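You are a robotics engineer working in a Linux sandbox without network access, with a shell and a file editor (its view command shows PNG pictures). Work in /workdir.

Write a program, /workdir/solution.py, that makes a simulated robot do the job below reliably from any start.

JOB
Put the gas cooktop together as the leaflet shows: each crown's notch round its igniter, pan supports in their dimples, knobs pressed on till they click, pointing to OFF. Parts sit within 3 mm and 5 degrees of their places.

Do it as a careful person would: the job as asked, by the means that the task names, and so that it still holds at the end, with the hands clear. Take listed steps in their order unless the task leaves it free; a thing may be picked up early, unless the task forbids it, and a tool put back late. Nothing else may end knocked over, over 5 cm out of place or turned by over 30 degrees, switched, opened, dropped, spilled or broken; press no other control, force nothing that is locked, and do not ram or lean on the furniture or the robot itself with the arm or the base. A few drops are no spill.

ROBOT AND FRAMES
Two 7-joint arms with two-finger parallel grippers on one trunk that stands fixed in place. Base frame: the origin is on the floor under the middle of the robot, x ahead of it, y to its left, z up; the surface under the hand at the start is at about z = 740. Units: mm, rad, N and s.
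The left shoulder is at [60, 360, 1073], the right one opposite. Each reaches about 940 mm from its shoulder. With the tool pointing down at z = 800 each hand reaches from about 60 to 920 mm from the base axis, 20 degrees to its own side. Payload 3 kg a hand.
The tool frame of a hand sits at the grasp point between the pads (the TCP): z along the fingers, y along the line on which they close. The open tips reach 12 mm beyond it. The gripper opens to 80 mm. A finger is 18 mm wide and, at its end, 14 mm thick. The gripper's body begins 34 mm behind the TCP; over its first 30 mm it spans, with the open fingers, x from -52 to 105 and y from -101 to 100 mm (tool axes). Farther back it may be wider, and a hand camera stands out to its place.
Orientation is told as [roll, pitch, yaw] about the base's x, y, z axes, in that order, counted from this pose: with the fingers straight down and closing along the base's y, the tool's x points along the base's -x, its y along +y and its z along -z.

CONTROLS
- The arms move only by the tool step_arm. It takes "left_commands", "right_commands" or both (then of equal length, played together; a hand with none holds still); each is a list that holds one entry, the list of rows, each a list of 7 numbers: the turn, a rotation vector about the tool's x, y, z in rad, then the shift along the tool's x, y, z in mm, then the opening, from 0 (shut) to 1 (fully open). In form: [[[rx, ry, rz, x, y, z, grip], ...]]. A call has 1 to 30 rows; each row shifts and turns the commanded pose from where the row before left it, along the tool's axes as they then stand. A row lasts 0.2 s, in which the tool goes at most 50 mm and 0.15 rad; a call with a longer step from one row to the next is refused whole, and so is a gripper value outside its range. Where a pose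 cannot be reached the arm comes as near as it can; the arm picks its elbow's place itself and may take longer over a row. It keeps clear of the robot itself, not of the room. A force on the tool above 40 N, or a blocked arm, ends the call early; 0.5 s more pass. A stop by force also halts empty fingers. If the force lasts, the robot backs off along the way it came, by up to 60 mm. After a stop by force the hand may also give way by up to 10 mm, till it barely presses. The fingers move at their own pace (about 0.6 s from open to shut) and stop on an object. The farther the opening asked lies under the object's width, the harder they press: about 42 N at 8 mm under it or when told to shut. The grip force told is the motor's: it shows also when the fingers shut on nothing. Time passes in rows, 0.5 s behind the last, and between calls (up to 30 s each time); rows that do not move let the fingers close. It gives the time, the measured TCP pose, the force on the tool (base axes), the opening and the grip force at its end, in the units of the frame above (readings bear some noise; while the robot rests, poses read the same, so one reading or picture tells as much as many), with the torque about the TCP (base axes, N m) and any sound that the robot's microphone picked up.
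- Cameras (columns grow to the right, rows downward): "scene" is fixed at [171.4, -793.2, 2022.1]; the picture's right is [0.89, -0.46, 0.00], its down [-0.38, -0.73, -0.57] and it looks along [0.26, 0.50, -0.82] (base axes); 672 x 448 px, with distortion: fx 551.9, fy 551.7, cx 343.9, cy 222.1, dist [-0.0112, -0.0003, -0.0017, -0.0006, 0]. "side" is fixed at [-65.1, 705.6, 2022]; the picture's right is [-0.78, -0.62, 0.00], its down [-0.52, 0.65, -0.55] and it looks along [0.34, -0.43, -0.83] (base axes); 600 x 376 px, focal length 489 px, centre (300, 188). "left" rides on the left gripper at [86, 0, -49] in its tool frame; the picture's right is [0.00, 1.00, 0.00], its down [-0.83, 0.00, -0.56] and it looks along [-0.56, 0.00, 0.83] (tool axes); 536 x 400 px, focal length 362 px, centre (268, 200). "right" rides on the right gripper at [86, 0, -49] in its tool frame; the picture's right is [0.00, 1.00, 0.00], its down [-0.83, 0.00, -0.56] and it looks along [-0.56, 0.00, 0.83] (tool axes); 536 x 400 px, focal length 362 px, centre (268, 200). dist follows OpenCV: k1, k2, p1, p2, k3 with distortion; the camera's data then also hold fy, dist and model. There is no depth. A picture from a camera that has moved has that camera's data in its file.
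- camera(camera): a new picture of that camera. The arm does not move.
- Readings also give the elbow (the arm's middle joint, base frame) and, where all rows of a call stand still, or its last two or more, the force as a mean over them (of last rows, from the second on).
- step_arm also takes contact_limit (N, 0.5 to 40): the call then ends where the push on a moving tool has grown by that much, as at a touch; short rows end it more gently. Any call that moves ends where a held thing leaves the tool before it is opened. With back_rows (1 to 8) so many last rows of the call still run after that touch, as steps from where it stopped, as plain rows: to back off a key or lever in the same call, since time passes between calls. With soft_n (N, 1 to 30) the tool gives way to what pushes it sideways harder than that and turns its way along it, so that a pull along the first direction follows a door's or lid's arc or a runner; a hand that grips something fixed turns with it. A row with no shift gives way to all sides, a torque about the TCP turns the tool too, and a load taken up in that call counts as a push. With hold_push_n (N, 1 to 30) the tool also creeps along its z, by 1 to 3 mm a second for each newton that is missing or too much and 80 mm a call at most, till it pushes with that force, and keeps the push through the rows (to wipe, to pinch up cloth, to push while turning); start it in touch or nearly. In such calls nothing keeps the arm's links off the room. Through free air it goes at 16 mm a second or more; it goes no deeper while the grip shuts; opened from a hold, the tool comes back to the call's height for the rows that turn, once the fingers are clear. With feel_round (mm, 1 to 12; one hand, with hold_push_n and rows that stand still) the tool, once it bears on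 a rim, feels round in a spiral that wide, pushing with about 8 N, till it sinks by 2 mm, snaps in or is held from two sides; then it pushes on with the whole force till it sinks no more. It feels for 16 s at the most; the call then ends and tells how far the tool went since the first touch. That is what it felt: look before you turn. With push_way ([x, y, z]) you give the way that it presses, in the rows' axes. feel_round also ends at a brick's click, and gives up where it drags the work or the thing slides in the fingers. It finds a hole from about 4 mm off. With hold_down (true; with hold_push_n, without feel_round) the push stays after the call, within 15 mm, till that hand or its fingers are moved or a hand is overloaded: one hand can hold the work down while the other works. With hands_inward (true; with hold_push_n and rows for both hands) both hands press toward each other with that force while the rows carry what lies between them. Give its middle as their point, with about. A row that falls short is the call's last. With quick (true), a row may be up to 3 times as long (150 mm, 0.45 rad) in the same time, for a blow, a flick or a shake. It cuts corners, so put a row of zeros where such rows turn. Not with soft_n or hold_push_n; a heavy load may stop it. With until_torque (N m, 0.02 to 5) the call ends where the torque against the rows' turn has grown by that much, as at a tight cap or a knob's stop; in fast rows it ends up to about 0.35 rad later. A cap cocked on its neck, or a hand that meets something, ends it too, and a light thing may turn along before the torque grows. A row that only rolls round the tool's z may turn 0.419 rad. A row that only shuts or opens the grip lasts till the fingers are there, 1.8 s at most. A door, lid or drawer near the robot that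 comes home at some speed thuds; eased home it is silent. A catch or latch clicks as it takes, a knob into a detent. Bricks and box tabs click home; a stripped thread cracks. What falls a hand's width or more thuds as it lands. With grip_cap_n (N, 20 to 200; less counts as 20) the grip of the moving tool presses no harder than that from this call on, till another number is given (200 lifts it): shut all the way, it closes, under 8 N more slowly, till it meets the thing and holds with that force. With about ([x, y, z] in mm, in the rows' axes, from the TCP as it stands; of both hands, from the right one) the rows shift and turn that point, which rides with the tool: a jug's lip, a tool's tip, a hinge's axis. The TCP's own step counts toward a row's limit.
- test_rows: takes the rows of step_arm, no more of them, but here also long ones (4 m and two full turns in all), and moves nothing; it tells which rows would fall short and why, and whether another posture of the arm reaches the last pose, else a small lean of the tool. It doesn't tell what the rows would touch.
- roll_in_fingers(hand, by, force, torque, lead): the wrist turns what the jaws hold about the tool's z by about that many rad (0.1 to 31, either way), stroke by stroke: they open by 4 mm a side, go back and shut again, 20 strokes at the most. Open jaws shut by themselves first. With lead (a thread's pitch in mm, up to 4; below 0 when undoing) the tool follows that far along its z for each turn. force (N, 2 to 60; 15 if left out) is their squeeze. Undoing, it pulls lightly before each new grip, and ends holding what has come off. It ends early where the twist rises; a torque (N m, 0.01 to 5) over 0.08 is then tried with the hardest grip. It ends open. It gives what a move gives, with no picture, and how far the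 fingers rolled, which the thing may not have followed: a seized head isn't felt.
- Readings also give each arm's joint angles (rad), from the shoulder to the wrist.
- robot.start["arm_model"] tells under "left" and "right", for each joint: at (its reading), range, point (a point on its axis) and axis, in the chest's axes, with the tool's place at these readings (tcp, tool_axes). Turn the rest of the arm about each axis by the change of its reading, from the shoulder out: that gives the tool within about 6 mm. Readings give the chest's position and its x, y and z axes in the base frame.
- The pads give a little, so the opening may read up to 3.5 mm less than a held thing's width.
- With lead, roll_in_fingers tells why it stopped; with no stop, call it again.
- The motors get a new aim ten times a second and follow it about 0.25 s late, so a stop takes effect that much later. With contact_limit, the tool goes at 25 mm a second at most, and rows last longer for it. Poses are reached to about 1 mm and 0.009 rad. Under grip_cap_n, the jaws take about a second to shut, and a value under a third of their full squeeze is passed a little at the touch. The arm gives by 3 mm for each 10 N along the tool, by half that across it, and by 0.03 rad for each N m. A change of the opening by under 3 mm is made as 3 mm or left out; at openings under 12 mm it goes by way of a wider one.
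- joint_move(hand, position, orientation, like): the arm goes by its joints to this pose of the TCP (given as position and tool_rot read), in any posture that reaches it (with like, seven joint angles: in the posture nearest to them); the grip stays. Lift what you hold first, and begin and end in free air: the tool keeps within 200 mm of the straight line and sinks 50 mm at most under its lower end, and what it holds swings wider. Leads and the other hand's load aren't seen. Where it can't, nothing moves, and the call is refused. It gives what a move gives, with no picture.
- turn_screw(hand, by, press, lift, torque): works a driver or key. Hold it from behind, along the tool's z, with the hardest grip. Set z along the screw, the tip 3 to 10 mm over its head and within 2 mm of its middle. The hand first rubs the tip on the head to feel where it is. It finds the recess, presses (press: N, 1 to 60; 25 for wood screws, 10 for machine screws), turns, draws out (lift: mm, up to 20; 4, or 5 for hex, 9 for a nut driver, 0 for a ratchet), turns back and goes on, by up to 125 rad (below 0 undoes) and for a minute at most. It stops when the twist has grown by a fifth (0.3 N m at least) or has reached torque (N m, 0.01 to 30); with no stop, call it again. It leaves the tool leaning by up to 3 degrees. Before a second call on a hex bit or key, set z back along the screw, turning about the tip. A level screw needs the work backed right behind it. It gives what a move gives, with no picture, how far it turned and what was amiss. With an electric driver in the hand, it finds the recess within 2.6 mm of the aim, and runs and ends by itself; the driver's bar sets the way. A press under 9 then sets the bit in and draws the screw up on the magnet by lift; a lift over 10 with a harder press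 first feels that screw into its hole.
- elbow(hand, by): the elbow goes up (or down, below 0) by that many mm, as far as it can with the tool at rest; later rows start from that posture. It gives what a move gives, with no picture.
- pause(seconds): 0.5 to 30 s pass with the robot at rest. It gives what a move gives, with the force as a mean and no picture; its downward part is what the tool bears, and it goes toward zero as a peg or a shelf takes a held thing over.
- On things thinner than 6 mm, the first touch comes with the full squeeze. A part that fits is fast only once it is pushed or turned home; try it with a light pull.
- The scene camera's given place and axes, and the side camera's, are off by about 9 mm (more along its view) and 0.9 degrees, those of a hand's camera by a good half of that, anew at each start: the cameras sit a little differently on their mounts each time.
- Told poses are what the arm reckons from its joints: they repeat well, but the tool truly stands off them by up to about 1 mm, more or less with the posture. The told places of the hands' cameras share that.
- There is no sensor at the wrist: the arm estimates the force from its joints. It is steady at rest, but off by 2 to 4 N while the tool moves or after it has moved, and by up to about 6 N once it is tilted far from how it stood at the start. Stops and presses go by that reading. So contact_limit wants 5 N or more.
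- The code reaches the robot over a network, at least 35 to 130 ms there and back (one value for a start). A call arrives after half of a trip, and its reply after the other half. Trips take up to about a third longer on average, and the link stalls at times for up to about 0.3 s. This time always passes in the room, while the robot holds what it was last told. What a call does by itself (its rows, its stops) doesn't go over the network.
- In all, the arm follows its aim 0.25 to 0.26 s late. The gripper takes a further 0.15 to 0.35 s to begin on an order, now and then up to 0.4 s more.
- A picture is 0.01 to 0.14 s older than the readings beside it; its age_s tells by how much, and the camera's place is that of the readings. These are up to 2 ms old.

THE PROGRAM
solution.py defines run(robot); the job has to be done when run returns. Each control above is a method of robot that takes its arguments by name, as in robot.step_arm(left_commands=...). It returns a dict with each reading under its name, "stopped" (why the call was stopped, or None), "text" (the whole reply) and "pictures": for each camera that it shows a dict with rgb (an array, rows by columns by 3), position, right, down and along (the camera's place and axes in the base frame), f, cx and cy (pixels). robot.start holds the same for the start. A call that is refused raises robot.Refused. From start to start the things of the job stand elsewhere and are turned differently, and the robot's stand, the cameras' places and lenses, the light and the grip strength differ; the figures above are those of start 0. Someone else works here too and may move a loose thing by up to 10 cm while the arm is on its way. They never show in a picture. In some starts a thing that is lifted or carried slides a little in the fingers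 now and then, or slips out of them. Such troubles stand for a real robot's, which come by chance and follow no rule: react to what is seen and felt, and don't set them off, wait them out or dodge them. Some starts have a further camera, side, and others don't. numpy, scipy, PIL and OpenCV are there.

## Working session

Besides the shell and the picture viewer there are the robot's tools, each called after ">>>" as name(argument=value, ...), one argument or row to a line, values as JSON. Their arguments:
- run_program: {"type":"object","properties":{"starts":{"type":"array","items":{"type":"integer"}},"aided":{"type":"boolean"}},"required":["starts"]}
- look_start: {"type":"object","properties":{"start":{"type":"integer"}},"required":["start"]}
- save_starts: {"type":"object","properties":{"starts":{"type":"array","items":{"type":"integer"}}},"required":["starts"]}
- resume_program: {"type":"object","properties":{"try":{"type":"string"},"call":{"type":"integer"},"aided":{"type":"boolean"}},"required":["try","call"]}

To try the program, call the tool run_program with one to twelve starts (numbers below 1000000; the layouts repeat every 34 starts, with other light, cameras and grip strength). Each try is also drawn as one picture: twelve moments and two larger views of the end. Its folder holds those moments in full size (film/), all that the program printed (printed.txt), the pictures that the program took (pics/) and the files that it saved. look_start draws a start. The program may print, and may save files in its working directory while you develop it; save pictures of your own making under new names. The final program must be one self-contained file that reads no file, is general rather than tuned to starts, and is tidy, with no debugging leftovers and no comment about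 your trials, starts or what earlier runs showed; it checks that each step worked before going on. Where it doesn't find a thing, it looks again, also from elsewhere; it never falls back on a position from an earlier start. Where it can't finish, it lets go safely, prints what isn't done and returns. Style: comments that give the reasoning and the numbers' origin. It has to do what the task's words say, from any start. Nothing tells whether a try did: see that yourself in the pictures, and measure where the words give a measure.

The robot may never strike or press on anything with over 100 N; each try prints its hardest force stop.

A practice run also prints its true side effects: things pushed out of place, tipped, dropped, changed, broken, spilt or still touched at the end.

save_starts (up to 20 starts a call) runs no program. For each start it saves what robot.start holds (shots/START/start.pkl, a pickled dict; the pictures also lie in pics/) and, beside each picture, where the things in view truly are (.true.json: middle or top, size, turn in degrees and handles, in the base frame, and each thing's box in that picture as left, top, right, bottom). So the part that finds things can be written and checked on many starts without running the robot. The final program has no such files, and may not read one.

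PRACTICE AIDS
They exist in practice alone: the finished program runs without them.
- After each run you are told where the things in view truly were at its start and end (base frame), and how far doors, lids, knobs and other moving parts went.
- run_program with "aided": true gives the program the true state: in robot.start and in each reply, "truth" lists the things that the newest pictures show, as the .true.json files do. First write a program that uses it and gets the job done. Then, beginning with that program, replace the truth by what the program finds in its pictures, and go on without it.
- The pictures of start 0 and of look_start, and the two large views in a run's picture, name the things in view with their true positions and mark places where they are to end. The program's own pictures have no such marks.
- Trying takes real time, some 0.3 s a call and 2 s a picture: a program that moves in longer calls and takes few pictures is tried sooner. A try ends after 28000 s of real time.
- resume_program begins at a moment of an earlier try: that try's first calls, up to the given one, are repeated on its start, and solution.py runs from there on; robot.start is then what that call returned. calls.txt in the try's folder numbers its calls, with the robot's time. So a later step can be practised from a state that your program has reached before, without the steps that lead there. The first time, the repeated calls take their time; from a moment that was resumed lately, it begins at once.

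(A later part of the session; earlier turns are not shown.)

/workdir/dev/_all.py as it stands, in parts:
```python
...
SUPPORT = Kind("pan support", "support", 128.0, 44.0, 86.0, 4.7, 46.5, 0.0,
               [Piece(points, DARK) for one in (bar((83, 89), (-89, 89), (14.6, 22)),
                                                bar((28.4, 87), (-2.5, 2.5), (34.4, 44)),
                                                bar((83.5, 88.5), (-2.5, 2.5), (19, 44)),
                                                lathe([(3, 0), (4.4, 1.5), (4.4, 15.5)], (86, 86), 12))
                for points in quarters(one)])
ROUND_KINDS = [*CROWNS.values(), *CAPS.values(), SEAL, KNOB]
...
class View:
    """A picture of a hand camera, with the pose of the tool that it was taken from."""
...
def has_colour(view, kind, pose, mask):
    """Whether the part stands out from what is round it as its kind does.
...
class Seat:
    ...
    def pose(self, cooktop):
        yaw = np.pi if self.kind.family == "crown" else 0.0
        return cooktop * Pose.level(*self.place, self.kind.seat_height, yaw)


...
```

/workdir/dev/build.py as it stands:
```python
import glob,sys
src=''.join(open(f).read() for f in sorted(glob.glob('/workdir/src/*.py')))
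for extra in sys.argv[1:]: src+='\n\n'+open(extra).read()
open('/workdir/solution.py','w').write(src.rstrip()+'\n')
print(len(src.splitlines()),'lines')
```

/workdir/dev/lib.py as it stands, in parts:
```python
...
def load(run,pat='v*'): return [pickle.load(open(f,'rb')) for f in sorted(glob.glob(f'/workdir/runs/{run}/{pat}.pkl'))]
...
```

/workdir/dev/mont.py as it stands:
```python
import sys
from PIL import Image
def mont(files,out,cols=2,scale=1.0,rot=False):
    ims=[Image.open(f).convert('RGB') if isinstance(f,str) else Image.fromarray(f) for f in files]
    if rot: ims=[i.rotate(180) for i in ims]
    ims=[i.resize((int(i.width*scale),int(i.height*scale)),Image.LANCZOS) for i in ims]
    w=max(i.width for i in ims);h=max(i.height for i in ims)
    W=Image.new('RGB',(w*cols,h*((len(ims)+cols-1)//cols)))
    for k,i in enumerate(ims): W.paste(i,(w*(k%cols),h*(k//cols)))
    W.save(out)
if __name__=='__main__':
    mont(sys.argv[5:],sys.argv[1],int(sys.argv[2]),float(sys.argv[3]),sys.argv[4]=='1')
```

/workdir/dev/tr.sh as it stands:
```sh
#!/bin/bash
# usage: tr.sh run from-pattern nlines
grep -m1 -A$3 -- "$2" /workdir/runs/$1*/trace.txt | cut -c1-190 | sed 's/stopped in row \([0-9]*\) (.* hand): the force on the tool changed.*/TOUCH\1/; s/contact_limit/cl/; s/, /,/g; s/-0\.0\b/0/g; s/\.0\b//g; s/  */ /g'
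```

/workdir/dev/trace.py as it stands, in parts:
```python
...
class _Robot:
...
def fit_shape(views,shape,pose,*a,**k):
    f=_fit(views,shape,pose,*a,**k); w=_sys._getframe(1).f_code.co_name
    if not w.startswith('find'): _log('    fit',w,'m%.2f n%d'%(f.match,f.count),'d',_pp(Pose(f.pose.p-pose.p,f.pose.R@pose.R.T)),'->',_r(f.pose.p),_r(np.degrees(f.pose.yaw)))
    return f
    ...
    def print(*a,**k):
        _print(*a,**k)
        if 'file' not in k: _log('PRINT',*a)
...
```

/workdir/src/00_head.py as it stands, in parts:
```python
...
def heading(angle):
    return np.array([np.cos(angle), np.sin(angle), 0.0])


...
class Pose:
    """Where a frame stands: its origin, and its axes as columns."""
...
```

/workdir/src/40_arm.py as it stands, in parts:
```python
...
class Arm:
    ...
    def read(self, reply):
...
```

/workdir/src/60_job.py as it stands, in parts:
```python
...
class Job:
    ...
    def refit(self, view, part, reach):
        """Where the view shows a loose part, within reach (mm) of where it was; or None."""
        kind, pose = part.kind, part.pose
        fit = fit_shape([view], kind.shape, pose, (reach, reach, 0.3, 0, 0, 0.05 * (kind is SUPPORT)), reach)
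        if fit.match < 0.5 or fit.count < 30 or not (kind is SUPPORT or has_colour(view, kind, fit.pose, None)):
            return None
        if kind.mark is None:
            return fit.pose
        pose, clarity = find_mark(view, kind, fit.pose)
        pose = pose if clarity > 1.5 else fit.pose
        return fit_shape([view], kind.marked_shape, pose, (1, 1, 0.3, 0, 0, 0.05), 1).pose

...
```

```bash
cd /workdir && dev/tr.sh 016 "CHOOSE near knob" 22; grep -B16 "SEATED far knob" runs/016_start1/trace.txt | cut -c1-170; python - <<'E'
import sys; sys.path.insert(0,'/workdir/dev')
from lib import *
V=[pickle.load(open(f,'rb')) for f in sorted(glob.glob('runs/016_start1/v*.pkl'))]
idx=[i for i,v in enumerate(V) if v['who']=='inspect'][-1]
mont([V[i]['pic']['rgb'] for i in (50,idx-1,idx,idx+1,idx+2,idx+3)],'v/m.png',3,1,True)
E
```

```text
 415 CHOOSE near knob right c17.4 [864.2,-342.6,764.9] [52,16,0] STAGE
 420 #307 take r 21 [864.7,-342.3,834.9] [0,-15.9,52.3] f [3.1,-0.3,0.5] w 49.5 
 421 #308 take r 2 [864.6,-342.3,835.1] [0,-15.9,52.3] f [2.7,-0.3,0.6] w 49.5 
 421 LOOK v076 watch
 421 fit refit m0.92 n129 d [-0.4,-0.2,-0.4] rpy[0,0,0] -> [864.4,-342.1,739.5] 82
 421 fit refit m0.94 n155 d [0.1,0.1,-0.2] rpy[0,0,0.5] -> [864.5,-341.9,739.3] 82.5
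 421 CHOOSE near knob right c15.4 [863.9,-342.7,764.3] [52.5,16,0] STAGE
 422 #310 close_on r 3 [864.6,-342.3,835] [0,-15.9,52.3] f [2.6,-0.5,0.6] w 49.5 
 426 #311 close_on r 17 {'cl': 8} [864.2,-342.6,765.2] [-0.1,-15.9,52.3] f [2,-0.9,-0.5] w 49.5 
 426 LOOK v077 close_on
 426 fit refit m0.83 n186 d [0.1,-0.4,0.1] rpy[0,0,0] -> [864.6,-342.4,739.4] 82.5
 428 #313 close_on r 4 [863.9,-343.2,834.9] [0,-15.9,52.3] f [1.1,-2.1,0] w 49.5 
 428 CHOOSE near knob right c15.4 [863.9,-342.7,764.3] [52.5,16,0] STAGE
 429 #315 take r 3 [864.5,-342.5,834.5] [-0.1,-16.4,52.8] f [1,-2.2,-0.1] w 49.5 
 430 #316 take r 2 [864.5,-342.5,834.6] [-0.1,-16.4,52.8] f [1.1,-2.2,0.1] w 49.5 
 430 LOOK v078 watch
 430 fit refit m0.93 n129 d [0.2,0,0] rpy[0,0,0] -> [864.7,-341.9,739.3] 82.5
 430 fit refit m0.93 n157 d [0,0,0] rpy[0,0,-0.2] -> [864.7,-341.9,739.3] 82.3
 430 CHOOSE near knob right c15.4 [864.1,-342.7,764.3] [52.3,16,0] STAGE
 432 #318 close_on r 3 [863.5,-342.7,834.2] [0,-15.9,52.3] f [0.5,-2.2,0.1] w 49.5 
 435 #319 close_on r 16 {'cl': 8} [864.2,-341.9,765] [0,-15.9,52.3] f [1.7,0,1.1] w 49.5 
 435 LOOK v079 close_on
 435 fit refit m0.83 n186 d [0,-0.3,0.1] rpy[0,0,0] -> [864.6,-342.2,739.4] 82.3
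  398     fit refit m0.81 n180 d [-0.2, -0.4, 0.2] rpy[-0.0, -0.0, 0.0] -> [673.2, -375.8, 739.5] 93.4
  398     fit refit m0.76 n218 d [-0.0, -0.0, 0.0] rpy[0.0, -0.0, 0.8] -> [673.2, -375.8, 739.6] 94.2
  400  #296 close_on r 2  [673.2, -376.1, 761.9] [-0.1, 0.3, 33.4] f [1.5, -0.2, 1.1] w 33.5  
  404  #298 line_up r 18  [610.6, -177.5, 851.2] [-0.1, 0.4, -60.5] f [1.2, -1.1, 1.4] w 33.5  
  404  LOOK v074 line_up
  404     fit check_hold m0.82 n133 d [-0.0, 0.4, 0.2] rpy[0.0, 0.0, -0.3] -> [610.6, -177.3, 829.1] 0.0
  404     hold [0.1, 0.1, 22.1] part [610.6, -177.3, 829.1] rpy[0.1, 0.1, 0.0] [([610.0, -177.0, 842.0], -90.0, 0, [829.0, 855.0])]
  404     fit plate_in m1.00 n53 d [0.6, -0.6, -0.2] rpy[0.0, 0.0, -0.0] -> [555.7, -35.4, 789.8] 0.0
  405  #300 line_up r 3  [610.5, -179.1, 843.4] [-0.1, 0.4, -60.5] f [1.6, -0.3, 1.2] w 33.5  
  408  #301 put_home r 15 {'contact_limit': 6} [610.7, -178.3, 815.4] [0.0, -0.1, -61.0] f [1.5, -0.8, 0.1] w 33.5  stopped in row 13 (right hand): the force on the tool 
  412  #302 put_home r 18 {'contact_limit': 30} [610.8, -178.0, 814.0] [0.0, -0.1, -60.9] f [1.5, -1.2, 0.9] w 33.5 snap stopped in row 14 (right hand): the force on the 
  413  #303 let_go r 2  [610.7, -178.4, 813.5] [0.4, 0.1, -60.9] f [0.8, -1.4, 0.7] w 49.5  
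  415  #304 let_go r 6  [610.5, -178.4, 868.2] [0.3, 0.1, -60.9] f [0.2, -1.3, -0.7] w 49.5  
  415  LOOK v075 inspect
  415     fit plate_in m0.94 n66 d [0.5, -0.5, -0.3] rpy[0.0, 0.0, -0.0] -> [555.6, -35.3, 789.7] 0.0
  415     fit inspect m0.95 n154 d [-0.0, 0.2, 0.2] rpy[0.3, 0.2, -0.3] -> [610.7, -178.0, 791.8] -0.3
  415 SEATED far knob [-0.0, 0.2, 0.2] rpy[0.3, 0.2, -0.3] [([610.0, -178.0, 805.0], -90.0, 0, [792.0, 818.0])]
```

View /workdir/v/m.png

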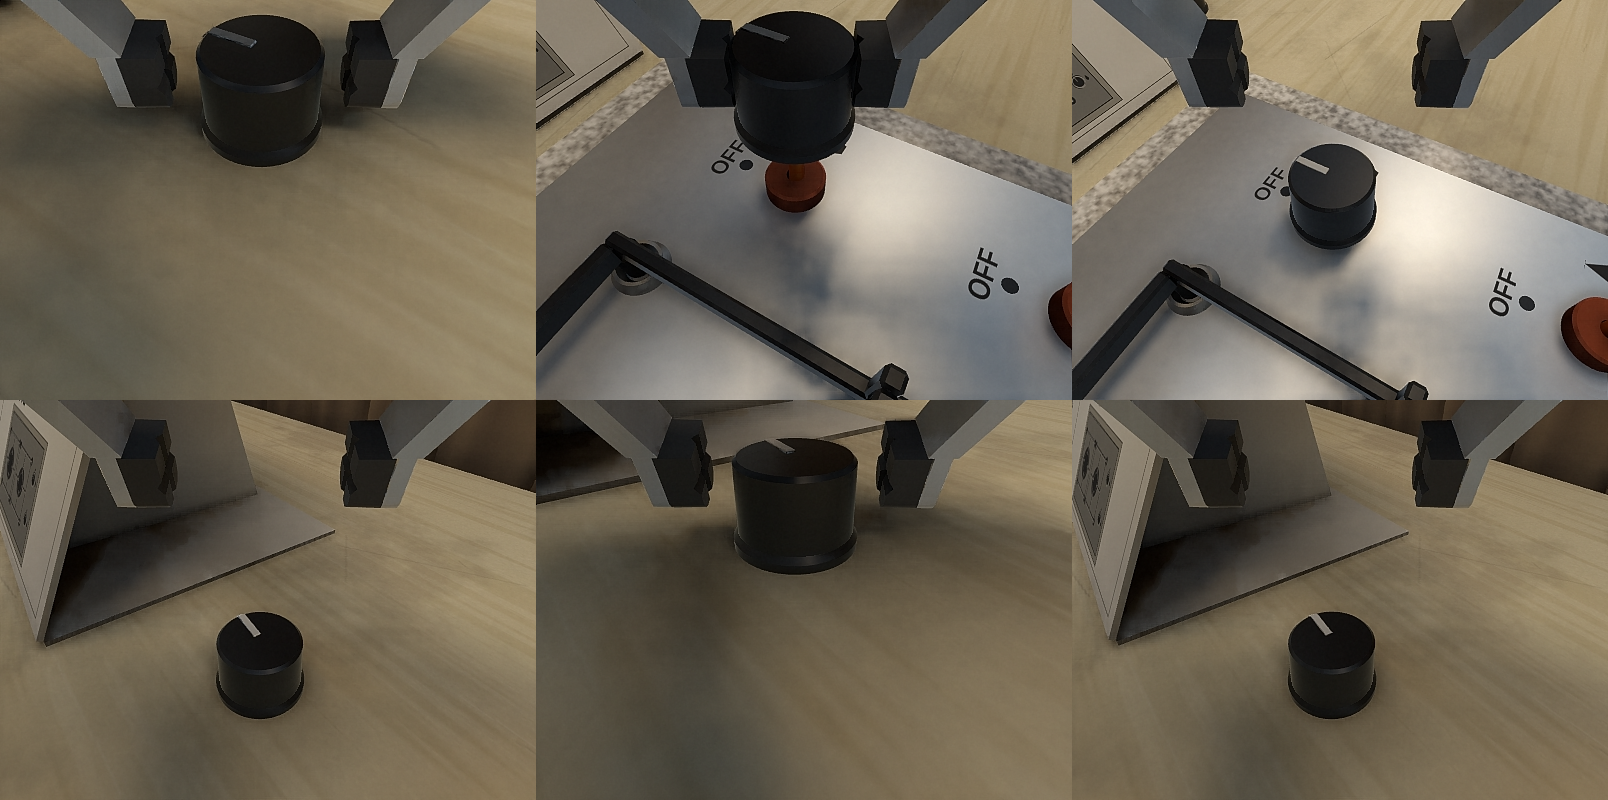

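```bash
cd /workdir && python - <<'E'
p='src/60_job.py'; s=open(p).read()
s=s.replace("if fit.match < 0.5 or fit.count < 30 or not (kind is SUPPORT or has_colour(view, kind, fit.pose, None)):","if fit.match < 0.5 or fit.count < 20:")
open(p,'w').write(s)
E
python dev/build.py dev/trace.py
```

```text
1493 lines
```

>>> run_program(
  starts=[34,37,38,39,40,41],
  aided=true,
)

```text
start 34: the program ran to its end; ended at 394 s after 266 calls; force stops 0; side effects: none; picture: runs/017_start34/film.png
truly, at the start (base frame, mm): large burner crown middle [682.0, 377.0, 751.0], turned -13.0 degrees; large burner cap middle [721.0, 531.0, 746.0], turned -128.0 degrees; pan support middle [441.0, 423.0, 762.0], turned 33.0 degrees; spindle seal middle [779.0, -446.0, 744.0], turned -48.0 degrees; small burner crown middle [629.0, -277.0, 751.0], turned -55.0 degrees; small burner cap middle [772.0, -344.0, 746.0], turned 82.0 degrees; pan support middle [393.0, -358.0, 762.0], turned 177.0 degrees; spindle seal middle [472.0, -496.0, 744.0], turned -109.0 degrees; cooktop knob middle [938.0, -387.0, 753.0], turned 33.0 degrees; cooktop knob middle [611.0, -393.0, 753.0], turned -161.0 degrees
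truly, at the end (base frame, mm): large burner crown middle [505.0, 160.0, 804.0], turned -89.0 degrees; large burner cap middle [506.0, 160.0, 816.0], turned -172.0 degrees; pan support middle [505.0, 160.0, 812.0], turned 90.0 degrees; spindle seal middle [451.0, -178.0, 794.0], turned 32.0 degrees; small burner crown middle [505.0, -35.0, 804.0], turned -90.0 degrees; small burner cap middle [505.0, -35.0, 816.0], turned 102.0 degrees; pan support middle [505.0, -34.0, 812.0], turned -180.0 degrees; spindle seal middle [560.0, -177.0, 794.0], turned 10.0 degrees; cooktop knob middle [450.0, -178.0, 805.0], turned -90.0 degrees; cooktop knob middle [560.0, -178.0, 805.0], turned -90.0 degrees
not done: []
time 394 real 341 cpu 20 calls 266 pics 64

start 37: the program ran to its end; ended at 493 s after 371 calls; force stops 0; side effects: none; picture: runs/017_start37/film.png
truly, at the start (base frame, mm): large burner crown middle [680.0, 287.0, 751.0], turned -90.0 degrees; large burner cap middle [818.0, 358.0, 746.0], turned 156.0 degrees; pan support middle [505.0, 385.0, 762.0], turned -149.0 degrees; spindle seal middle [845.0, -456.0, 744.0], turned 129.0 degrees; small burner crown middle [768.0, -471.0, 751.0], turned -84.0 degrees; small burner cap middle [665.0, -383.0, 746.0], turned -39.0 degrees; pan support middle [489.0, -582.0, 762.0], turned 22.0 degrees; spindle seal middle [749.0, -608.0, 744.0], turned -82.0 degrees; cooktop knob middle [812.0, -550.0, 753.0], turned -11.0 degrees; cooktop knob middle [384.0, -392.0, 753.0], turned 16.0 degrees
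truly, at the end (base frame, mm): large burner crown middle [555.0, 61.0, 804.0], turned -89.0 degrees; large burner cap middle [818.0, 358.0, 746.0], turned 156.0 degrees; pan support middle [505.0, 385.0, 762.0], turned -149.0 degrees; spindle seal middle [610.0, -277.0, 794.0], turned -131.0 degrees; small burner crown middle [556.0, -135.0, 804.0], turned -90.0 degrees; small burner cap middle [555.0, -135.0, 816.0], turned -99.0 degrees; pan support middle [555.0, -135.0, 812.0], turned 90.0 degrees; spindle seal middle [500.0, -278.0, 794.0], turned -19.0 degrees; cooktop knob middle [500.0, -278.0, 805.0], turned -89.0 degrees; cooktop knob middle [610.0, -278.0, 805.0], turned -90.0 degrees
large cap: the large cap couldn't be gripped
large cap: the large cap couldn't be gripped
large cap: the large cap couldn't be gripped
not done: ['large cap', 'pan support over the large burner']
time 493 real 394 cpu 22 calls 371 pics 94

start 38: the program ran to its end; ended at 464 s after 343 calls; force stops 0; side effects: none; picture: runs/017_start38/film.png
truly, at the start (base frame, mm): large burner crown middle [527.0, 338.0, 751.0], turned 171.0 degrees; large burner cap middle [576.0, 489.0, 746.0], turned 166.0 degrees; pan support middle [320.0, 410.0, 762.0], turned -101.0 degrees; spindle seal middle [608.0, -275.0, 744.0], turned -95.0 degrees; small burner crown middle [860.0, -353.0, 751.0], turned -155.0 degrees; small burner cap middle [248.0, -282.0, 746.0], turned -46.0 degrees; pan support middle [340.0, -476.0, 762.0], turned 55.0 degrees; spindle seal middle [459.0, -310.0, 744.0], turned 180.0 degrees; cooktop knob middle [719.0, -204.0, 753.0], turned -16.0 degrees; cooktop knob middle [660.0, -341.0, 753.0], turned -14.0 degrees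; leaflet middle [745.0, 67.0, 873.0], turned -97.0 degrees; burner carton middle [905.0, 470.0, 790.0], turned -81.0 degrees
truly, at the end (base frame, mm): large burner crown middle [406.0, 160.0, 804.0], turned -90.0 degrees; large burner cap middle [405.0, 160.0, 816.0], turned 125.0 degrees; pan support middle [406.0, 160.0, 812.0], turned -90.0 degrees; spindle seal middle [460.0, -178.0, 794.0], turned -73.0 degrees; small burner crown middle [406.0, -35.0, 804.0], turned -90.0 degrees; small burner cap middle [248.0, -282.0, 746.0], turned -46.0 degrees; pan support middle [340.0, -476.0, 762.0], turned 55.0 degrees; spindle seal middle [350.0, -178.0, 794.0], turned 160.0 degrees; cooktop knob middle [350.0, -178.0, 805.0], turned -92.0 degrees; cooktop knob middle [460.0, -178.0, 805.0], turned -90.0 degrees
small cap: the small cap couldn't be gripped
small cap: the small cap couldn't be gripped
small cap: the small cap couldn't be gripped
not done: ['small cap', 'pan support over the small burner']
time 464 real 386 cpu 22 calls 343 pics 84

start 39: the program ran to its end; ended at 577 s after 375 calls; force stops 0; side effects: none; picture: runs/017_start39/film.png
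truly, at the start (base frame, mm): large burner crown middle [732.0, 391.0, 751.0], turned -45.0 degrees; large burner cap middle [628.0, 488.0, 746.0], turned -94.0 degrees; pan support middle [429.0, 471.0, 762.0], turned 62.0 degrees; spindle seal middle [700.0, -46.0, 744.0], turned 139.0 degrees; small burner crown middle [748.0, -366.0, 751.0], turned -27.0 degrees; small burner cap middle [642.0, -287.0, 746.0], turned 124.0 degrees; pan support middle [440.0, -428.0, 762.0], turned 14.0 degrees; spindle seal middle [649.0, -413.0, 744.0], turned -170.0 degrees; cooktop knob middle [935.0, -345.0, 753.0], turned 57.0 degrees; cooktop knob middle [844.0, -225.0, 753.0], turned 57.0 degrees; leaflet middle [855.0, 43.0, 873.0], turned -96.0 degrees
truly, at the end (base frame, mm): large burner crown middle [506.0, 160.0, 804.0], turned -90.0 degrees; large burner cap middle [506.0, 160.0, 816.0], turned -133.0 degrees; pan support middle [505.0, 160.0, 812.0], turned 0.0 degrees; small burner crown middle [506.0, -34.0, 804.0], turned -89.0 degrees; small burner cap middle [506.0, -35.0, 816.0], turned 64.0 degrees; pan support middle [505.0, -35.0, 812.0], turned 90.0 degrees; spindle seal middle [560.0, -178.0, 794.0], turned -71.0 degrees; cooktop knob middle [450.0, -178.0, 805.0], turned -92.0 degrees; cooktop knob middle [560.0, -178.0, 805.0], turned -87.0 degrees
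far seal: the spindle seal couldn't be gripped
not done: []
time 577 real 524 cpu 62 calls 375 pics 89

start 40: the program ran to its end; ended at 528 s after 425 calls; force stops 0; side effects: none; picture: runs/017_start40/film.png
truly, at the start (base frame, mm): large burner crown middle [639.0, 460.0, 751.0], turned 117.0 degrees; large burner cap middle [770.0, 478.0, 746.0], turned 163.0 degrees; pan support middle [439.0, 510.0, 762.0], turned 146.0 degrees; spindle seal middle [893.0, -348.0, 744.0], turned -11.0 degrees; small burner crown middle [554.0, -447.0, 751.0], turned -5.0 degrees; small burner cap middle [733.0, -462.0, 746.0], turned 11.0 degrees; pan support middle [436.0, -250.0, 762.0], turned 175.0 degrees; spindle seal middle [650.0, -185.0, 744.0], turned -97.0 degrees; cooktop knob middle [886.0, -137.0, 753.0], turned -126.0 degrees; cooktop knob middle [634.0, -327.0, 753.0], turned -30.0 degrees; leaflet middle [856.0, 148.0, 873.0], turned -108.0 degrees
truly, at the end (base frame, mm): large burner crown middle [506.0, 260.0, 804.0], turned -90.0 degrees; large burner cap middle [504.0, 260.0, 816.0], turned 142.0 degrees; pan support middle [505.0, 260.0, 812.0], turned 90.0 degrees; spindle seal middle [893.0, -348.0, 744.0], turned -11.0 degrees; small burner crown middle [505.0, 65.0, 804.0], turned -89.0 degrees; small burner cap middle [733.0, -462.0, 746.0], turned 11.0 degrees; pan support middle [436.0, -250.0, 762.0], turned 175.0 degrees; spindle seal middle [560.0, -78.0, 794.0], turned -158.0 degrees; cooktop knob middle [886.0, -137.0, 753.0], turned -126.0 degrees; cooktop knob middle [560.0, -78.0, 805.0], turned -91.0 degrees
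small cap: the small cap couldn't be gripped
small cap: the small cap couldn't be gripped
small cap: the small cap couldn't be gripped
near seal: the spindle seal couldn't be gripped
near seal: the spindle seal couldn't be gripped
near seal: the spindle seal couldn't be gripped
not done: ['small cap', 'pan support over the small burner', 'near seal', 'near knob']
time 528 real 394 cpu 30 calls 425 pics 106

start 41: the program ran to its end; ended at 520 s after 454 calls; force stops 0; side effects: none; picture: runs/017_start41/film.png
truly, at the start (base frame, mm): large burner crown middle [604.0, 331.0, 751.0], turned 71.0 degrees; large burner cap middle [736.0, 361.0, 746.0], turned 79.0 degrees; pan support middle [405.0, 486.0, 762.0], turned 12.0 degrees; spindle seal middle [892.0, -246.0, 744.0], turned 136.0 degrees; small burner crown middle [592.0, -286.0, 751.0], turned 11.0 degrees; small burner cap middle [564.0, -438.0, 746.0], turned -41.0 degrees; pan support middle [396.0, -352.0, 762.0], turned -88.0 degrees; spindle seal middle [797.0, -248.0, 744.0], turned 56.0 degrees; cooktop knob middle [742.0, -524.0, 753.0], turned -145.0 degrees; cooktop knob middle [818.0, -407.0, 753.0], turned -1.0 degrees; leaflet middle [838.0, 56.0, 873.0], turned -78.0 degrees
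truly, at the end (base frame, mm): 
large crown: the left arm was stopped: stopped in row 6 (left hand): the held thing left the tool; the commanded pose is now the measured one
large crown: the large crown couldn't be gripped
large crown: the large crown couldn't be gripped
small cap: the small cap couldn't be gripped
small cap: the small cap couldn't be gripped
small cap: the small cap couldn't be gripped
not done: ['large crown', 'large cap', 'small cap', 'pan support over the large burner', 'pan support over the small burner']
time 520 real 412 cpu 28 calls 454 pics 118
```

```bash
cd /workdir; dev/tr.sh 017_start37 "CHOOSE large cap" 11; echo; dev/tr.sh 017_start38 "CHOOSE small cap" 11; echo;  dev/tr.sh 017_start40 "CHOOSE near seal" 11; echo; dev/tr.sh 017_start39 "CHOOSE far seal" 14; echo; dev/tr.sh 017_start41 "CHOOSE large crown" 42
```

```text
 120 CHOOSE large cap left c4.5 [818.7,357.8,755.2] [0,0,0] direct
 124 #94 take r 17 [340.2,-599.7,1060.1] [0,0,0.3] f [-0.5,-0.5,0.4] w 66.9 
 128 #96 take l 16 [819.2,357.7,824.3] [-0.1,0,0] f [0.7,-0.9,0.3] w 79.4 
 129 #97 take l 2 [819.1,357.7,824.3] [-0.1,0.1,0] f [0.6,-0.9,0.2] w 79.4 
 129 LOOK v027 watch
 129 fit refit m0.82 n188 d [-0.7,0.5,-0.1] rpy[0,0,0] -> [817.9,358.4,739.6] 0
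 129 CHOOSE large cap left c2.6 [817.9,358.4,755.1] [0,0,0] direct
 130 #99 close_on l 3 [818.3,358.1,824.4] [-0.1,0.1,0] f [0.8,-0.9,0.2] w 79.4 
 134 #100 close_on l 16 {'cl': 8} [818.1,359,754.7] [-0.1,0.1,0] f [0.6,-0.4,1] w 79.4 
 134 LOOK v028 close_on
 134 fit refit m0.36 n78 d [0.5,-0.1,-0.2] rpy[0,0,0] -> [818.4,358.3,739.4] 0
 136 #102 close_on l 4 [817.7,358.1,824.1] [-0.1,0,0] f [-0.2,0.3,0.8] w 79.4 

 168 CHOOSE small cap left c8.7 [248.8,-282,755.4] [-270,0,0] direct
 172 #125 take l 17 [316.6,-90.5,875.7] [-0.2,-0.1,-166] f [0.3,1.1,1.2] w 80 
 176 #126 take l 17 [249.2,-281.5,826.5] [0.1,0.4,90.1] f [0.1,-0.6,0.6] w 80 
 178 #127 take l 2 [249.2,-281.4,826.5] [0.1,0.4,90.1] f [-0.1,-0.5,0.5] w 69.1 
 178 LOOK v033 watch
 178 fit refit m0.84 n135 d [-0.4,0.6,-0.1] rpy[0,0,0] -> [248.5,-281.4,739.8] 0
 178 CHOOSE small cap left c6.7 [248.5,-281.4,755.3] [-270,0,0] direct
 179 #129 close_on l 3 [248.4,-282.4,826.4] [-0.2,0,90.1] f [1.3,0.9,1.1] w 69.1 
 183 #130 close_on l 17 {'cl': 8} [248.3,-280,755.8] [-0.2,0,90.1] f [1.6,0,-0.2] w 69.1 
 183 LOOK v034 close_on
 183 fit refit m0.39 n200 d [0,-0.2,0.1] rpy[0,0,0] -> [248.5,-281.6,740] 0
 184 #132 close_on l 4 [248.7,-280.3,826.4] [0.1,-0.1,89.6] f [0.6,-0.9,-0.7] w 69.1 

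 354 CHOOSE near seal right c17.6 [890.4,-348.4,756.6] [0,23,0] STAGE
 358 #286 take r 16 [891,-348.6,825.8] [-0.2,-22.7,0] f [0.2,-0.6,0.1] w 37.9 
 359 #287 take r 2 [890.9,-348.5,825.6] [-0.2,-22.7,0] f [0.3,-0.6,0.2] w 37.9 
 359 LOOK v073 watch
 359 fit refit m0.97 n85 d [0.7,-0.2,0] rpy[0,0,0] -> [892.5,-348.6,740] 0
 359 CHOOSE near seal right c15.6 [891.2,-348.6,756.5] [0,23,0] STAGE
 361 #289 close_on r 3 [890.8,-348.5,825.7] [-0.1,-23.2,0] f [0.3,-1,0.8] w 37.9 
 364 #290 close_on r 16 {'cl': 8} [891.4,-347.7,755.2] [0.4,-23,-0.2] f [0.4,0.9,-0.6] w 37.9 
 364 LOOK v074 close_on
 364 fit refit m0.35 n115 d [-1.1,0.1,-0.1] rpy[0,0,0] -> [891.4,-348.5,739.9] 0
 366 #292 close_on r 4 [891.6,-348.5,825.8] [0.4,-23,-0.3] f [-1.2,-1.7,0.3] w 37.9 
 366 CHOOSE near seal right c15.6 [891.2,-348.6,756.5] [0,23,0] STAGE

 253 CHOOSE far seal right c4.4 [649.8,-411.9,753.9] [-10,0,0] direct
 258 #189 take r 14 [649.5,-411.7,823.5] [-0.1,-0.1,-9.8] f [0.7,0.4,0.7] w 20.8 
 260 #190 take r 2 [649.4,-411.7,823.5] [-0.1,-0.1,-10.3] f [1.6,-0.6,0.9] w 37.8 
 260 LOOK v049 watch
 260 fit refit m0.89 n71 d [-1.1,-0.5,-0.1] rpy[0,0,0] -> [648.7,-412.4,739.9] 0
 260 CHOOSE far seal right c2.4 [648.7,-412.4,753.9] [-10,0,0] direct
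 263 #192 close_on r 3 [648.9,-412.5,823.7] [-0.1,-0.1,-9.8] f [1.9,0,-0.2] w 37.8 
 267 #193 close_on r 16 {'cl': 8} [649.1,-412.6,753.7] [0.3,0.3,-9.8] f [0,0.2,-0.4] w 37.8 
 267 LOOK v050 close_on
 267 fit refit m0.40 n109 d [0,-0.1,-0.2] rpy[0,0,0] -> [648.8,-412.5,739.7] 0
 268 #195 close_on r 4 [648.5,-412.2,824.1] [0.3,0.3,-9.8] f [0.2,0.2,0.7] w 37.8 
 268 CHOOSE far seal right c2.4 [648.7,-412.4,753.9] [-10,0,0] direct
 271 #197 take r 3 [648.8,-412.3,822.9] [-0.1,-0.1,-10.3] f [1.3,-0.5,1.2] w 37.8 
 272 #198 take r 2 [648.8,-412.3,822.9] [-0.1,-0.1,-10.3] f [1.3,-0.4,1.1] w 37.8 
 272 LOOK v051 watch

 56 CHOOSE large crown left c15.6 [604.6,330.2,760.2] [-60,0,0] direct
 71 #59 take l 16 [604.7,330.5,829.8] [-0.1,0,-60.1] f [0.9,1.1,1.9] w 80 
 72 #60 take l 2 [604.6,330.4,829.9] [-0.1,0,-60.1] f [0.9,1.2,1.9] w 80 
 72 LOOK v018 watch
 72 fit refit m0.82 n328 d [0.1,0.5,0.1] rpy[0,0,0] -> [604.7,330.7,739.8] -20
 72 fit refit m0.79 n361 d [0,0,0.1] rpy[0,0,0.8] -> [604.7,330.7,739.9] -19.2
 72 CHOOSE large crown left c18.8 [604.7,330.7,760.4] [-69.2,0,0] STAGE
 74 #62 close_on l 4 [604.6,330.3,829.9] [-0.1,0,-69] f [1.5,1.6,1.4] w 80 
 78 #63 close_on l 16 {'cl': 8} [604.9,330.4,759.7] [-0.1,0,-69.5] f [-0.2,0.4,2.4] w 80 
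 78 LOOK v019 close_on
 78 fit refit m0.83 n235 d [0.1,0,-0.1] rpy[0,0,0] -> [604.8,330.8,739.8] -19.2
 78 fit refit m0.83 n234 d [0,0,0] rpy[0,0,0.1] -> [604.8,330.7,739.7] -19.1
 80 #65 close_on l 2 [604.8,330.3,759.7] [-0.1,0,-69.5] f [-0.3,0.4,2.3] w 68.8 
 82 #67 set_aside l 23 [607.2,335.2,822.8] [0,0,-61.1] f [0.4,0.2,1.5] w 42 stopped in row 6 (left hand): the held thing left the tool; the commanded pose is now the measure
 82 PRINT large crown: the left arm was stopped: stopped in row 6 (left hand): the held thing left the tool; the commanded pose is now the measured one
 84 #68 let_go l 2 [607.3,335.2,822.9] [0,0,-61.1] f [-0.1,-0.9,0.8] w 80 
 86 #69 let_go l 6 [607.1,335,877.8] [0,0,-61] f [0.4,0.9,0.4] w 80 
 88 #71 look_from l 11 [413.9,249.5,1185.6] [0,29.2,-0.2] f [1.3,-0.2,0.7] w 80 
 88 LOOK v020 look_from
 88 CHOOSE large crown left c4.5 [564.7,406.1,760.3] [-60,0,0] direct
 92 #74 take l 13 [563.9,406.7,829.6] [0,0.2,-60] f [-0.3,1.3,1] w 80 
 93 #75 take l 2 [563.9,406.7,829.6] [0,0.2,-60] f [-0.3,1.3,1] w 80 
 93 LOOK v021 watch
 93 fit refit m0.24 n326 d [1.9,4.4,-0.2] rpy[0,0,0] -> [566.5,410.5,739.6] 70
 95 #78 watch l 8 [592.3,358.7,958.3] [-0.2,26.1,-59.9] f [0.9,2.6,0.6] w 80 
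 95 LOOK v022 watch
 95 CHOOSE large crown left c4.5 [567.7,408.1,757.4] [-60,0,0] direct
 98 #81 take l 8 [568,408.1,827] [0.1,-0.2,-60.3] f [0.3,-0.4,1.2] w 80 
 99 #82 take l 2 [567.9,408.2,827] [0.1,-0.2,-60.3] f [0.3,-0.4,1.3] w 80 
 99 LOOK v023 watch
 99 fit refit m0.09 n323 d [-0.8,1.6,-1.9] rpy[0,0,0] -> [566.9,409.7,735] 70
 101 #85 watch l 8 [595.7,360.5,955.7] [-0.2,26.3,-60] f [0.8,2.1,0.7] w 80 
 101 LOOK v024 watch
 101 CHOOSE large crown left c4.5 [567.6,408.2,757] [-60,0,0] direct
 104 #88 take l 8 [568,408.4,826.1] [0.3,0.1,-60.3] f [0.2,3.4,2.6] w 80 
 104 #89 take l 2 [567.9,408.4,826.2] [0.3,0.1,-60.3] f [0.2,3.2,2.5] w 80 
 104 LOOK v025 watch
 104 fit refit m0.17 n323 d [-0.5,1,-2.3] rpy[0,0,0] -> [567.1,409.2,734.1] 70
 107 #92 watch l 8 [595.3,360.9,955.1] [0,26.4,-60.2] f [-1.3,0.5,1] w 80 
 107 LOOK v026 watch
 107 CHOOSE large crown left c4.5 [567.7,408.2,757] [-60,0,0] direct
 109 #95 take l 8 [567.5,407.7,826.8] [0.2,-0.1,-60.1] f [1.3,0.5,0.9] w 80 
 110 #96 take l 2 [567.4,407.7,826.8] [0.2,-0.1,-60.1] f [1.3,0.5,0.9] w 80 
```

```bash
cd /workdir && cat >> dev/lib.py <<'E'
def RV(run,n):
    d=pickle.load(open(glob.glob(f'/workdir/runs/{run}*')[0]+'/v%03d.pkl'%n,'rb')); v=View(d['pic'],d['p'],d['w'],d['mount']); v.d=d; return v
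BYNAME={k.name:k for k in ROUND_KINDS+[SUPPORT]}
def show(items,cols=4,scale=.75,gamma=.7,out='/workdir/v/m.png'):
    ims=[]
    for it in items:
        v=RV(*it[:2]); im=(255*(v.rgb/255)**gamma).astype(np.uint8)[::-1,::-1].copy(); cv2.putText(im,'%s v%d %s'%(it[0][-7:],it[1],v.d['who']),(5,392),0,.6,(255,255,0),2); ims.append(im)
    mont(ims,out,cols,scale)
E
python - <<'E'
import sys; sys.path.insert(0,'/workdir/dev')
from lib import *
show([('017_start37',28),('017_start38',34),('017_start40',74),('017_start39',50),('017_start41',18),('017_start41',20),('017_start41',21),('017_start41',22)])
print([t for t in RV('017_start41',21).d['truth'] if 'crown' in t['name']])
E
```

```text
[]
```

View /workdir/v/m.png

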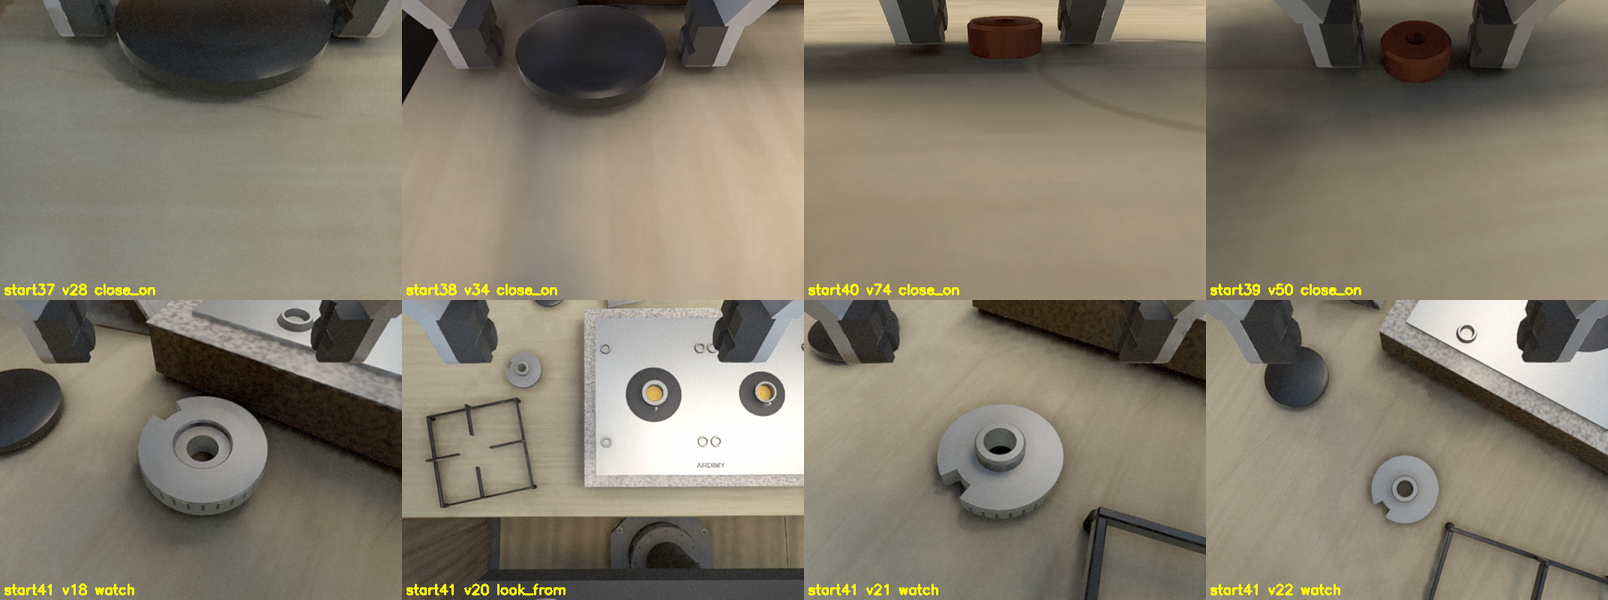

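```bash
cd /workdir
cat > dev/t_dark.py <<'E'
import sys; sys.path.insert(0,'/workdir/dev')
from lib import *
import collections
rng=np.random.default_rng(0)
res=collections.defaultdict(list)
for run in sorted(glob.glob('/workdir/runs/01[67]*')):
    seen=set()
    for f in sorted(glob.glob(run+'/v*.pkl')):
        n=int(f[-7:-4]); v=RV(os.path.basename(run),n); d=v.d
        if d['who'] not in('close_on',): continue
        name,p,R=min(d['loose'],key=lambda l:np.linalg.norm(l[1][:2]-v.tool.p[:2]))
        key=(name,tuple((p/10).round()))
        if key in seen: continue
        seen.add(key); k=BYNAME[name]; raw=v.rgb.copy()
        for mode in (0,1):
            v.rgb=raw if mode==0 else 2*np.sqrt(110*(raw+6))
            t=fit_shape([v],k.shape,Pose(p,R),(3,3,.3,0,0,0),3)
            fs=[fit_shape([v],k.shape,Pose(p+dd*heading(rng.uniform(0,7)),R),(3,3,.3,0,0,0),3) for dd in (8,14,25)]
            fs=[f.match for f in fs if np.linalg.norm(f.pose.p-p)>2]
            res[k.family,mode].append((t.match,np.linalg.norm((t.pose.p-p)[:2]),max(fs,default=0)))
for key,r in sorted(res.items()):
    r=np.array(r); print(key,len(r),'true',np.sort(r[:,0])[:5].round(2),'shift',np.sort(r[:,1])[-3:].round(1),'false',np.sort(r[:,2])[-4:].round(2))
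E
python dev/t_dark.py; grep -h "fit \(check_hold\|inspect\|plate_in\)" runs/017*/trace.txt | awk '{print $3,$4}' | sort | awk '{c[$1]++; if(c[$1]<=6) printf "%s %s; ",$1,$2}'; echo; grep -h SEATED runs/017*/trace.txt | sed 's/.*SEATED//; s/pan support over the//' | awk -F'[][]' '{print $1,$2,"|",$4}' | awk '{n=NF; gsub(",",""); m=0; for(i=n-6;i<=n;i++){v=$i<0?-$i:$i; if($i!="|"&&v>m)m=v}; if(m>0.9)print}'
```

```text
('cap', 0) 14 true [0.   0.36 0.39 0.44 0.48] shift [0.4 0.5 1.4] false [0.22 0.28 0.28 0.33]
('cap', 1) 14 true [0.   0.46 0.52 0.53 0.54] shift [0.5 0.9 0.9] false [0.23 0.33 0.35 0.36]
('crown', 0) 15 true [0.66 0.67 0.69 0.69 0.71] shift [0.4 0.4 0.4] false [0.17 0.18 0.21 0.22]
('crown', 1) 15 true [0.71 0.72 0.73 0.73 0.73] shift [0.4 0.4 0.4] false [0.19 0.19 0.19 0.24]
('knob', 0) 16 true [0.63 0.7  0.72 0.72 0.73] shift [0.5 0.5 0.6] false [0.22 0.29 0.34 0.41]
('knob', 1) 16 true [0.69 0.71 0.73 0.74 0.76] shift [0.5 0.5 0.5] false [0.19 0.24 0.32 0.35]
('seal', 0) 18 true [0.   0.   0.35 0.4  0.67] shift [0.6 0.7 1.1] false [0.07 0.09 0.11 0.17]
('seal', 1) 18 true [0.   0.   0.92 0.98 0.99] shift [0.5 0.7 1.2] false [0.14 0.15 0.17 0.17]
('support', 0) 9 true [0.78 0.83 0.83 0.87 0.88] shift [0.5 0.6 0.6] false [0.38 0.41 0.41 0.42]
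('support', 1) 9 true [0.8  0.83 0.86 0.88 0.89] shift [0.5 0.6 0.6] false [0.42 0.42 0.43 0.47]
check_hold m0.44; check_hold m0.45; check_hold m0.54; check_hold m0.54; check_hold m0.57; check_hold m0.60; inspect m0.71; inspect m0.74; inspect m0.75; inspect m0.75; inspect m0.75; inspect m0.76; plate_in m0.66; plate_in m0.73; plate_in m0.74; plate_in m0.75; plate_in m0.76; plate_in m0.77; 
 large cap  1.2 0.0 -0.0 | 0.2 0.1 0.0
 near knob  -0.0 0.1 -0.0 | 0.0 0.3 -1.9
 small crown  -0.4 -0.6 -0.2 | 0.1 0.2 1.3
 small cap  0.0 1.2 -0.0 | -0.2 -0.1 0.0
 far knob  0.1 0.1 -0.1 | 0.4 0.2 1.4
 near knob  0.0 -0.0 -0.4 | -0.0 0.0 -1.4
 near knob  0.6 -0.2 -0.7 | -0.0 0.0 1.7
```

```bash
cd /workdir && grep -h "fit refit m0.0" runs/017_start3*/trace.txt runs/017_start40/trace.txt | head -3; for r in 017_start39 017_start38; do grep -E "CHOOSE .* knob|hold |SEATED .* knob|put_home|fit refit" runs/$r/trace.txt | sed -n '/CHOOSE far knob/,$p' | cut -c1-150 | sed 's/, /,/g; s/-0\.0\b/0/g; s/\.0\b//g; s/  */ /g' | awk '!/fit refit/ || /rpy\[0,0,-?[0-9]\.[0-9]/' | tail -n 24; done; grep -c . runs/017_start41/trace.txt; grep -B1 "fit refit m0.0" runs/017*/trace.txt | grep "LOOK.*close_on" | head
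```

```text
  325     fit refit m0.00 n98 d [0.0, 0.0, 0.0] rpy[0.0, 0.0, 0.0] -> [748.5, -607.8, 739.9] -0.0
  329     fit refit m0.00 n66 d [0.0, 0.0, 0.0] rpy[0.0, 0.0, 0.0] -> [748.5, -607.8, 739.9] -0.0
  138     fit refit m0.00 n85 d [0.9, 1.1, 0.0] rpy[-0.0, 0.0, 0.0] -> [629.4, 489.6, 739.8] 0.0
 472 CHOOSE far knob right c3.3 [739.7,-279.8,762.3] [115.8,0,0] direct
 477 fit refit m0.81 n205 d [0,-0.1,0.1] rpy[0,0,1.4] -> [740,-280.2,739.8] -174.9
 487 fit check_hold m0.88 n91 d [-0.3,0.2,0.3] rpy[0,0,0] -> [559,-177.6,828.7] 0
 487 hold [-0.2,-0.2,22.3] part [559,-177.6,828.7] rpy[-0.2,0.2,0] [([560,-178,841],-89,0,[828,855])]
 491 #330 put_home r 16 {'contact_limit': 6} [559.8,-177.5,824.5] [0.2,-0.2,-69.3] f [-0.9,0.5,-2.1] w 33.1 stopped in row 10 (right hand): t
 500 #331 put_home r 10 {'hold_push_n': 6,'feel_round': 4} [559,-176.9,815.4] [0.1,-0.4,-69.5] f [0.3,-0.5,0.4] w 33 stopped in row 10 (
 504 #332 put_home r 18 {'contact_limit': 30} [559.3,-177,814.1] [0.1,-0.4,-69.6] f [0,-0.4,0.9] w 33 snap stopped in row 14 (right hand
 507 SEATED far knob [0.1,0.1,-0.1] rpy[0.4,0.2,1.4] [([560,-178,805],-87,0,[792,818])]
 507 CHOOSE near knob right c20.3 [933.2,-344.4,765.8] [178,-40,0] STAGE
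 518 CHOOSE near knob right c18.3 [932.8,-344.7,765.7] [178,-40,0] STAGE
 523 fit refit m0.82 n133 d [0,0,0] rpy[0,0,0.3] -> [935.2,-344.9,739.8] 148.3
 537 fit check_hold m0.88 n73 d [-0.2,0,0.2] rpy[-0.3,0.1,-0.3] -> [703.9,-280.6,759.6] -90.1
 537 hold [-14.7,-0.2,21.4] part [703.9,-280.6,759.6] rpy[0,-0.3,-90.1] [([704,-281,773],179,0,[759,786])]
 543 CHOOSE near knob right c4.4 [704.7,-279.6,763] [-20.1,0,0] direct
 547 fit refit m0.85 n147 d [0.2,-0.1,-0.2] rpy[0,0,0.6] -> [705,-279.9,739.4] -89.6
 547 CHOOSE near knob right c2.5 [705,-279.9,762.4] [-19.6,0,0] direct
 553 fit refit m0.64 n184 d [-0.1,0.1,0.2] rpy[0,0,-0.6] -> [704.6,-279.9,739.9] -90.1
 560 fit check_hold m0.86 n97 d [0.1,-0.2,0.1] rpy[0.2,-0.1,1.2] -> [449.4,-177.5,827] 1.2
 560 hold [0,-0.2,22.9] part [449.4,-177.5,827] rpy[0,-0.3,1.2] [([450,-177,840],-91,0,[827,853])]
 562 fit check_hold m0.82 n98 d [0,0.1,-0.1] rpy[0.1,-0.1,0.6] -> [449.9,-178.6,822] 0.8
 562 hold [0,-0.2,23] part [449.9,-178.6,822] rpy[0.2,-0.4,0.8] [([450,-178,835],-92,0,[822,849])]
 566 #367 put_home r 16 {'contact_limit': 6} [449.7,-177.7,816.4] [0,0.6,68.9] f [1.8,0.1,0.6] w 33.2 stopped in row 14 (right hand): the f
 569 #368 put_home r 18 {'contact_limit': 30} [449.5,-178.1,814.2] [-0.1,0.3,69.2] f [0.7,-0.7,0.1] w 33.1 snap stopped in row 12 (right hand)
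 572 SEATED near knob [0,0,-0.4] rpy[0,0,-1.4] [([450,-178,805],-92,0,[792,818])]
 394 CHOOSE far knob right c4.5 [660.2,-341.6,763] [86,0,0] direct
 399 fit refit m0.95 n145 d [0,0,0] rpy[0,0,-0.1] -> [660.8,-341,740] 75.9
 399 CHOOSE far knob right c2.5 [660.8,-341,763] [85.9,0,0] direct
 404 fit refit m0.94 n134 d [0,0,0] rpy[0,0,-1.2] -> [660.7,-341.3,740.2] 74.7
 410 fit check_hold m0.79 n64 d [-0.1,0,-0.2] rpy[0,0,0.2] -> [459,-178.6,827.4] 0.3
 410 hold [0.3,0,22.3] part [459,-178.6,827.4] rpy[-0.1,-0.2,0.3] [([459,-178,840],-89,0,[827,854])]
 412 fit check_hold m0.69 n64 d [0.1,0,-0.1] rpy[0,0,0.2] -> [461,-177.8,821.7] 0
 412 hold [0.2,0,22.4] part [461,-177.8,821.7] rpy[-0.1,-0.2,0] [([461,-178,835],-90,0,[822,848])]
 416 #314 put_home r 16 {'contact_limit': 6} [460.9,-178.3,815.4] [0.2,0.2,10.4] f [0.7,-2.1,1] w 33 stopped in row 14 (right hand): the 
 419 #315 put_home r 18 {'contact_limit': 30} [460.5,-178.2,814.4] [0.2,0.2,10.6] f [0.6,-3.8,1.5] w 33 snap stopped in row 10 (right hand):
 422 SEATED far knob [-0.3,0,0.4] rpy[0,0.2,0.7] [([460,-178,805],-90,0,[792,818])]
 422 CHOOSE near knob right c12.2 [719.6,-204.6,762.9] [84,0,0] direct
 428 fit refit m0.93 n146 d [0,0,0] rpy[0,0,0.5] -> [719.5,-204.6,739.9] 74.5
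 428 CHOOSE near knob right c10.2 [719.5,-204.6,762.9] [84.5,0,0] direct
 433 fit refit m0.80 n138 d [0,0,0] rpy[0,0,-0.8] -> [719.5,-204.9,740.1] 73.7
 440 fit check_hold m0.70 n104 d [-0.5,-0.1,-3.8] rpy[0,-0.1,-0.3] -> [348.2,-179.5,823.8] 0.1
 440 hold [0.8,0,26.7] part [348.2,-179.5,823.8] rpy[0,0,0.1] [([349,-180,837],-92,0,[823,850])]
 442 fit check_hold m0.71 n105 d [0.3,0.1,-0.3] rpy[0,-0.1,0.2] -> [351,-177.8,821.3] -0.3
 442 hold [0.6,0,27] part [351,-177.8,821.3] rpy[0,-0.1,-0.3] [([351,-178,834],-93,0,[821,847])]
 445 #333 put_home r 16 {'contact_limit': 6} [350.4,-177.3,829.9] [-0.1,0.1,11.1] f [-0.7,-2.8,0.9] w 32.6 stopped in row 10 (right hand): th
 452 #334 put_home r 10 {'hold_push_n': 6,'feel_round': 4} [350.9,-178.4,820.5] [0.3,0,11.2] f [1.5,-0.4,0.9] w 32.6 stopped in row 10 (ri
 454 #335 put_home r 18 {'contact_limit': 30} [350.7,-177.9,818.1] [0.3,0.1,11.2] f [1.2,-1.5,0.2] w 32.6 stopped in row 9 (right hand): the 
 457 #336 put_home r 18 {'contact_limit': 36} [351,-177.8,817.7] [0.3,0,11.2] f [0.2,-0.6,1.5] w 32.6 snap stopped in row 8 (right hand): 
 460 SEATED near knob [0,0.1,0] rpy[0,0.3,-1.9] [([350,-178,805],-92,0,[792,818])]
557
runs/017_start37/trace.txt-  325  LOOK v066 close_on
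runs/017_start39/trace.txt-  138  LOOK v028 close_on
runs/017_start41/trace.txt-  380  LOOK v097 close_on
```

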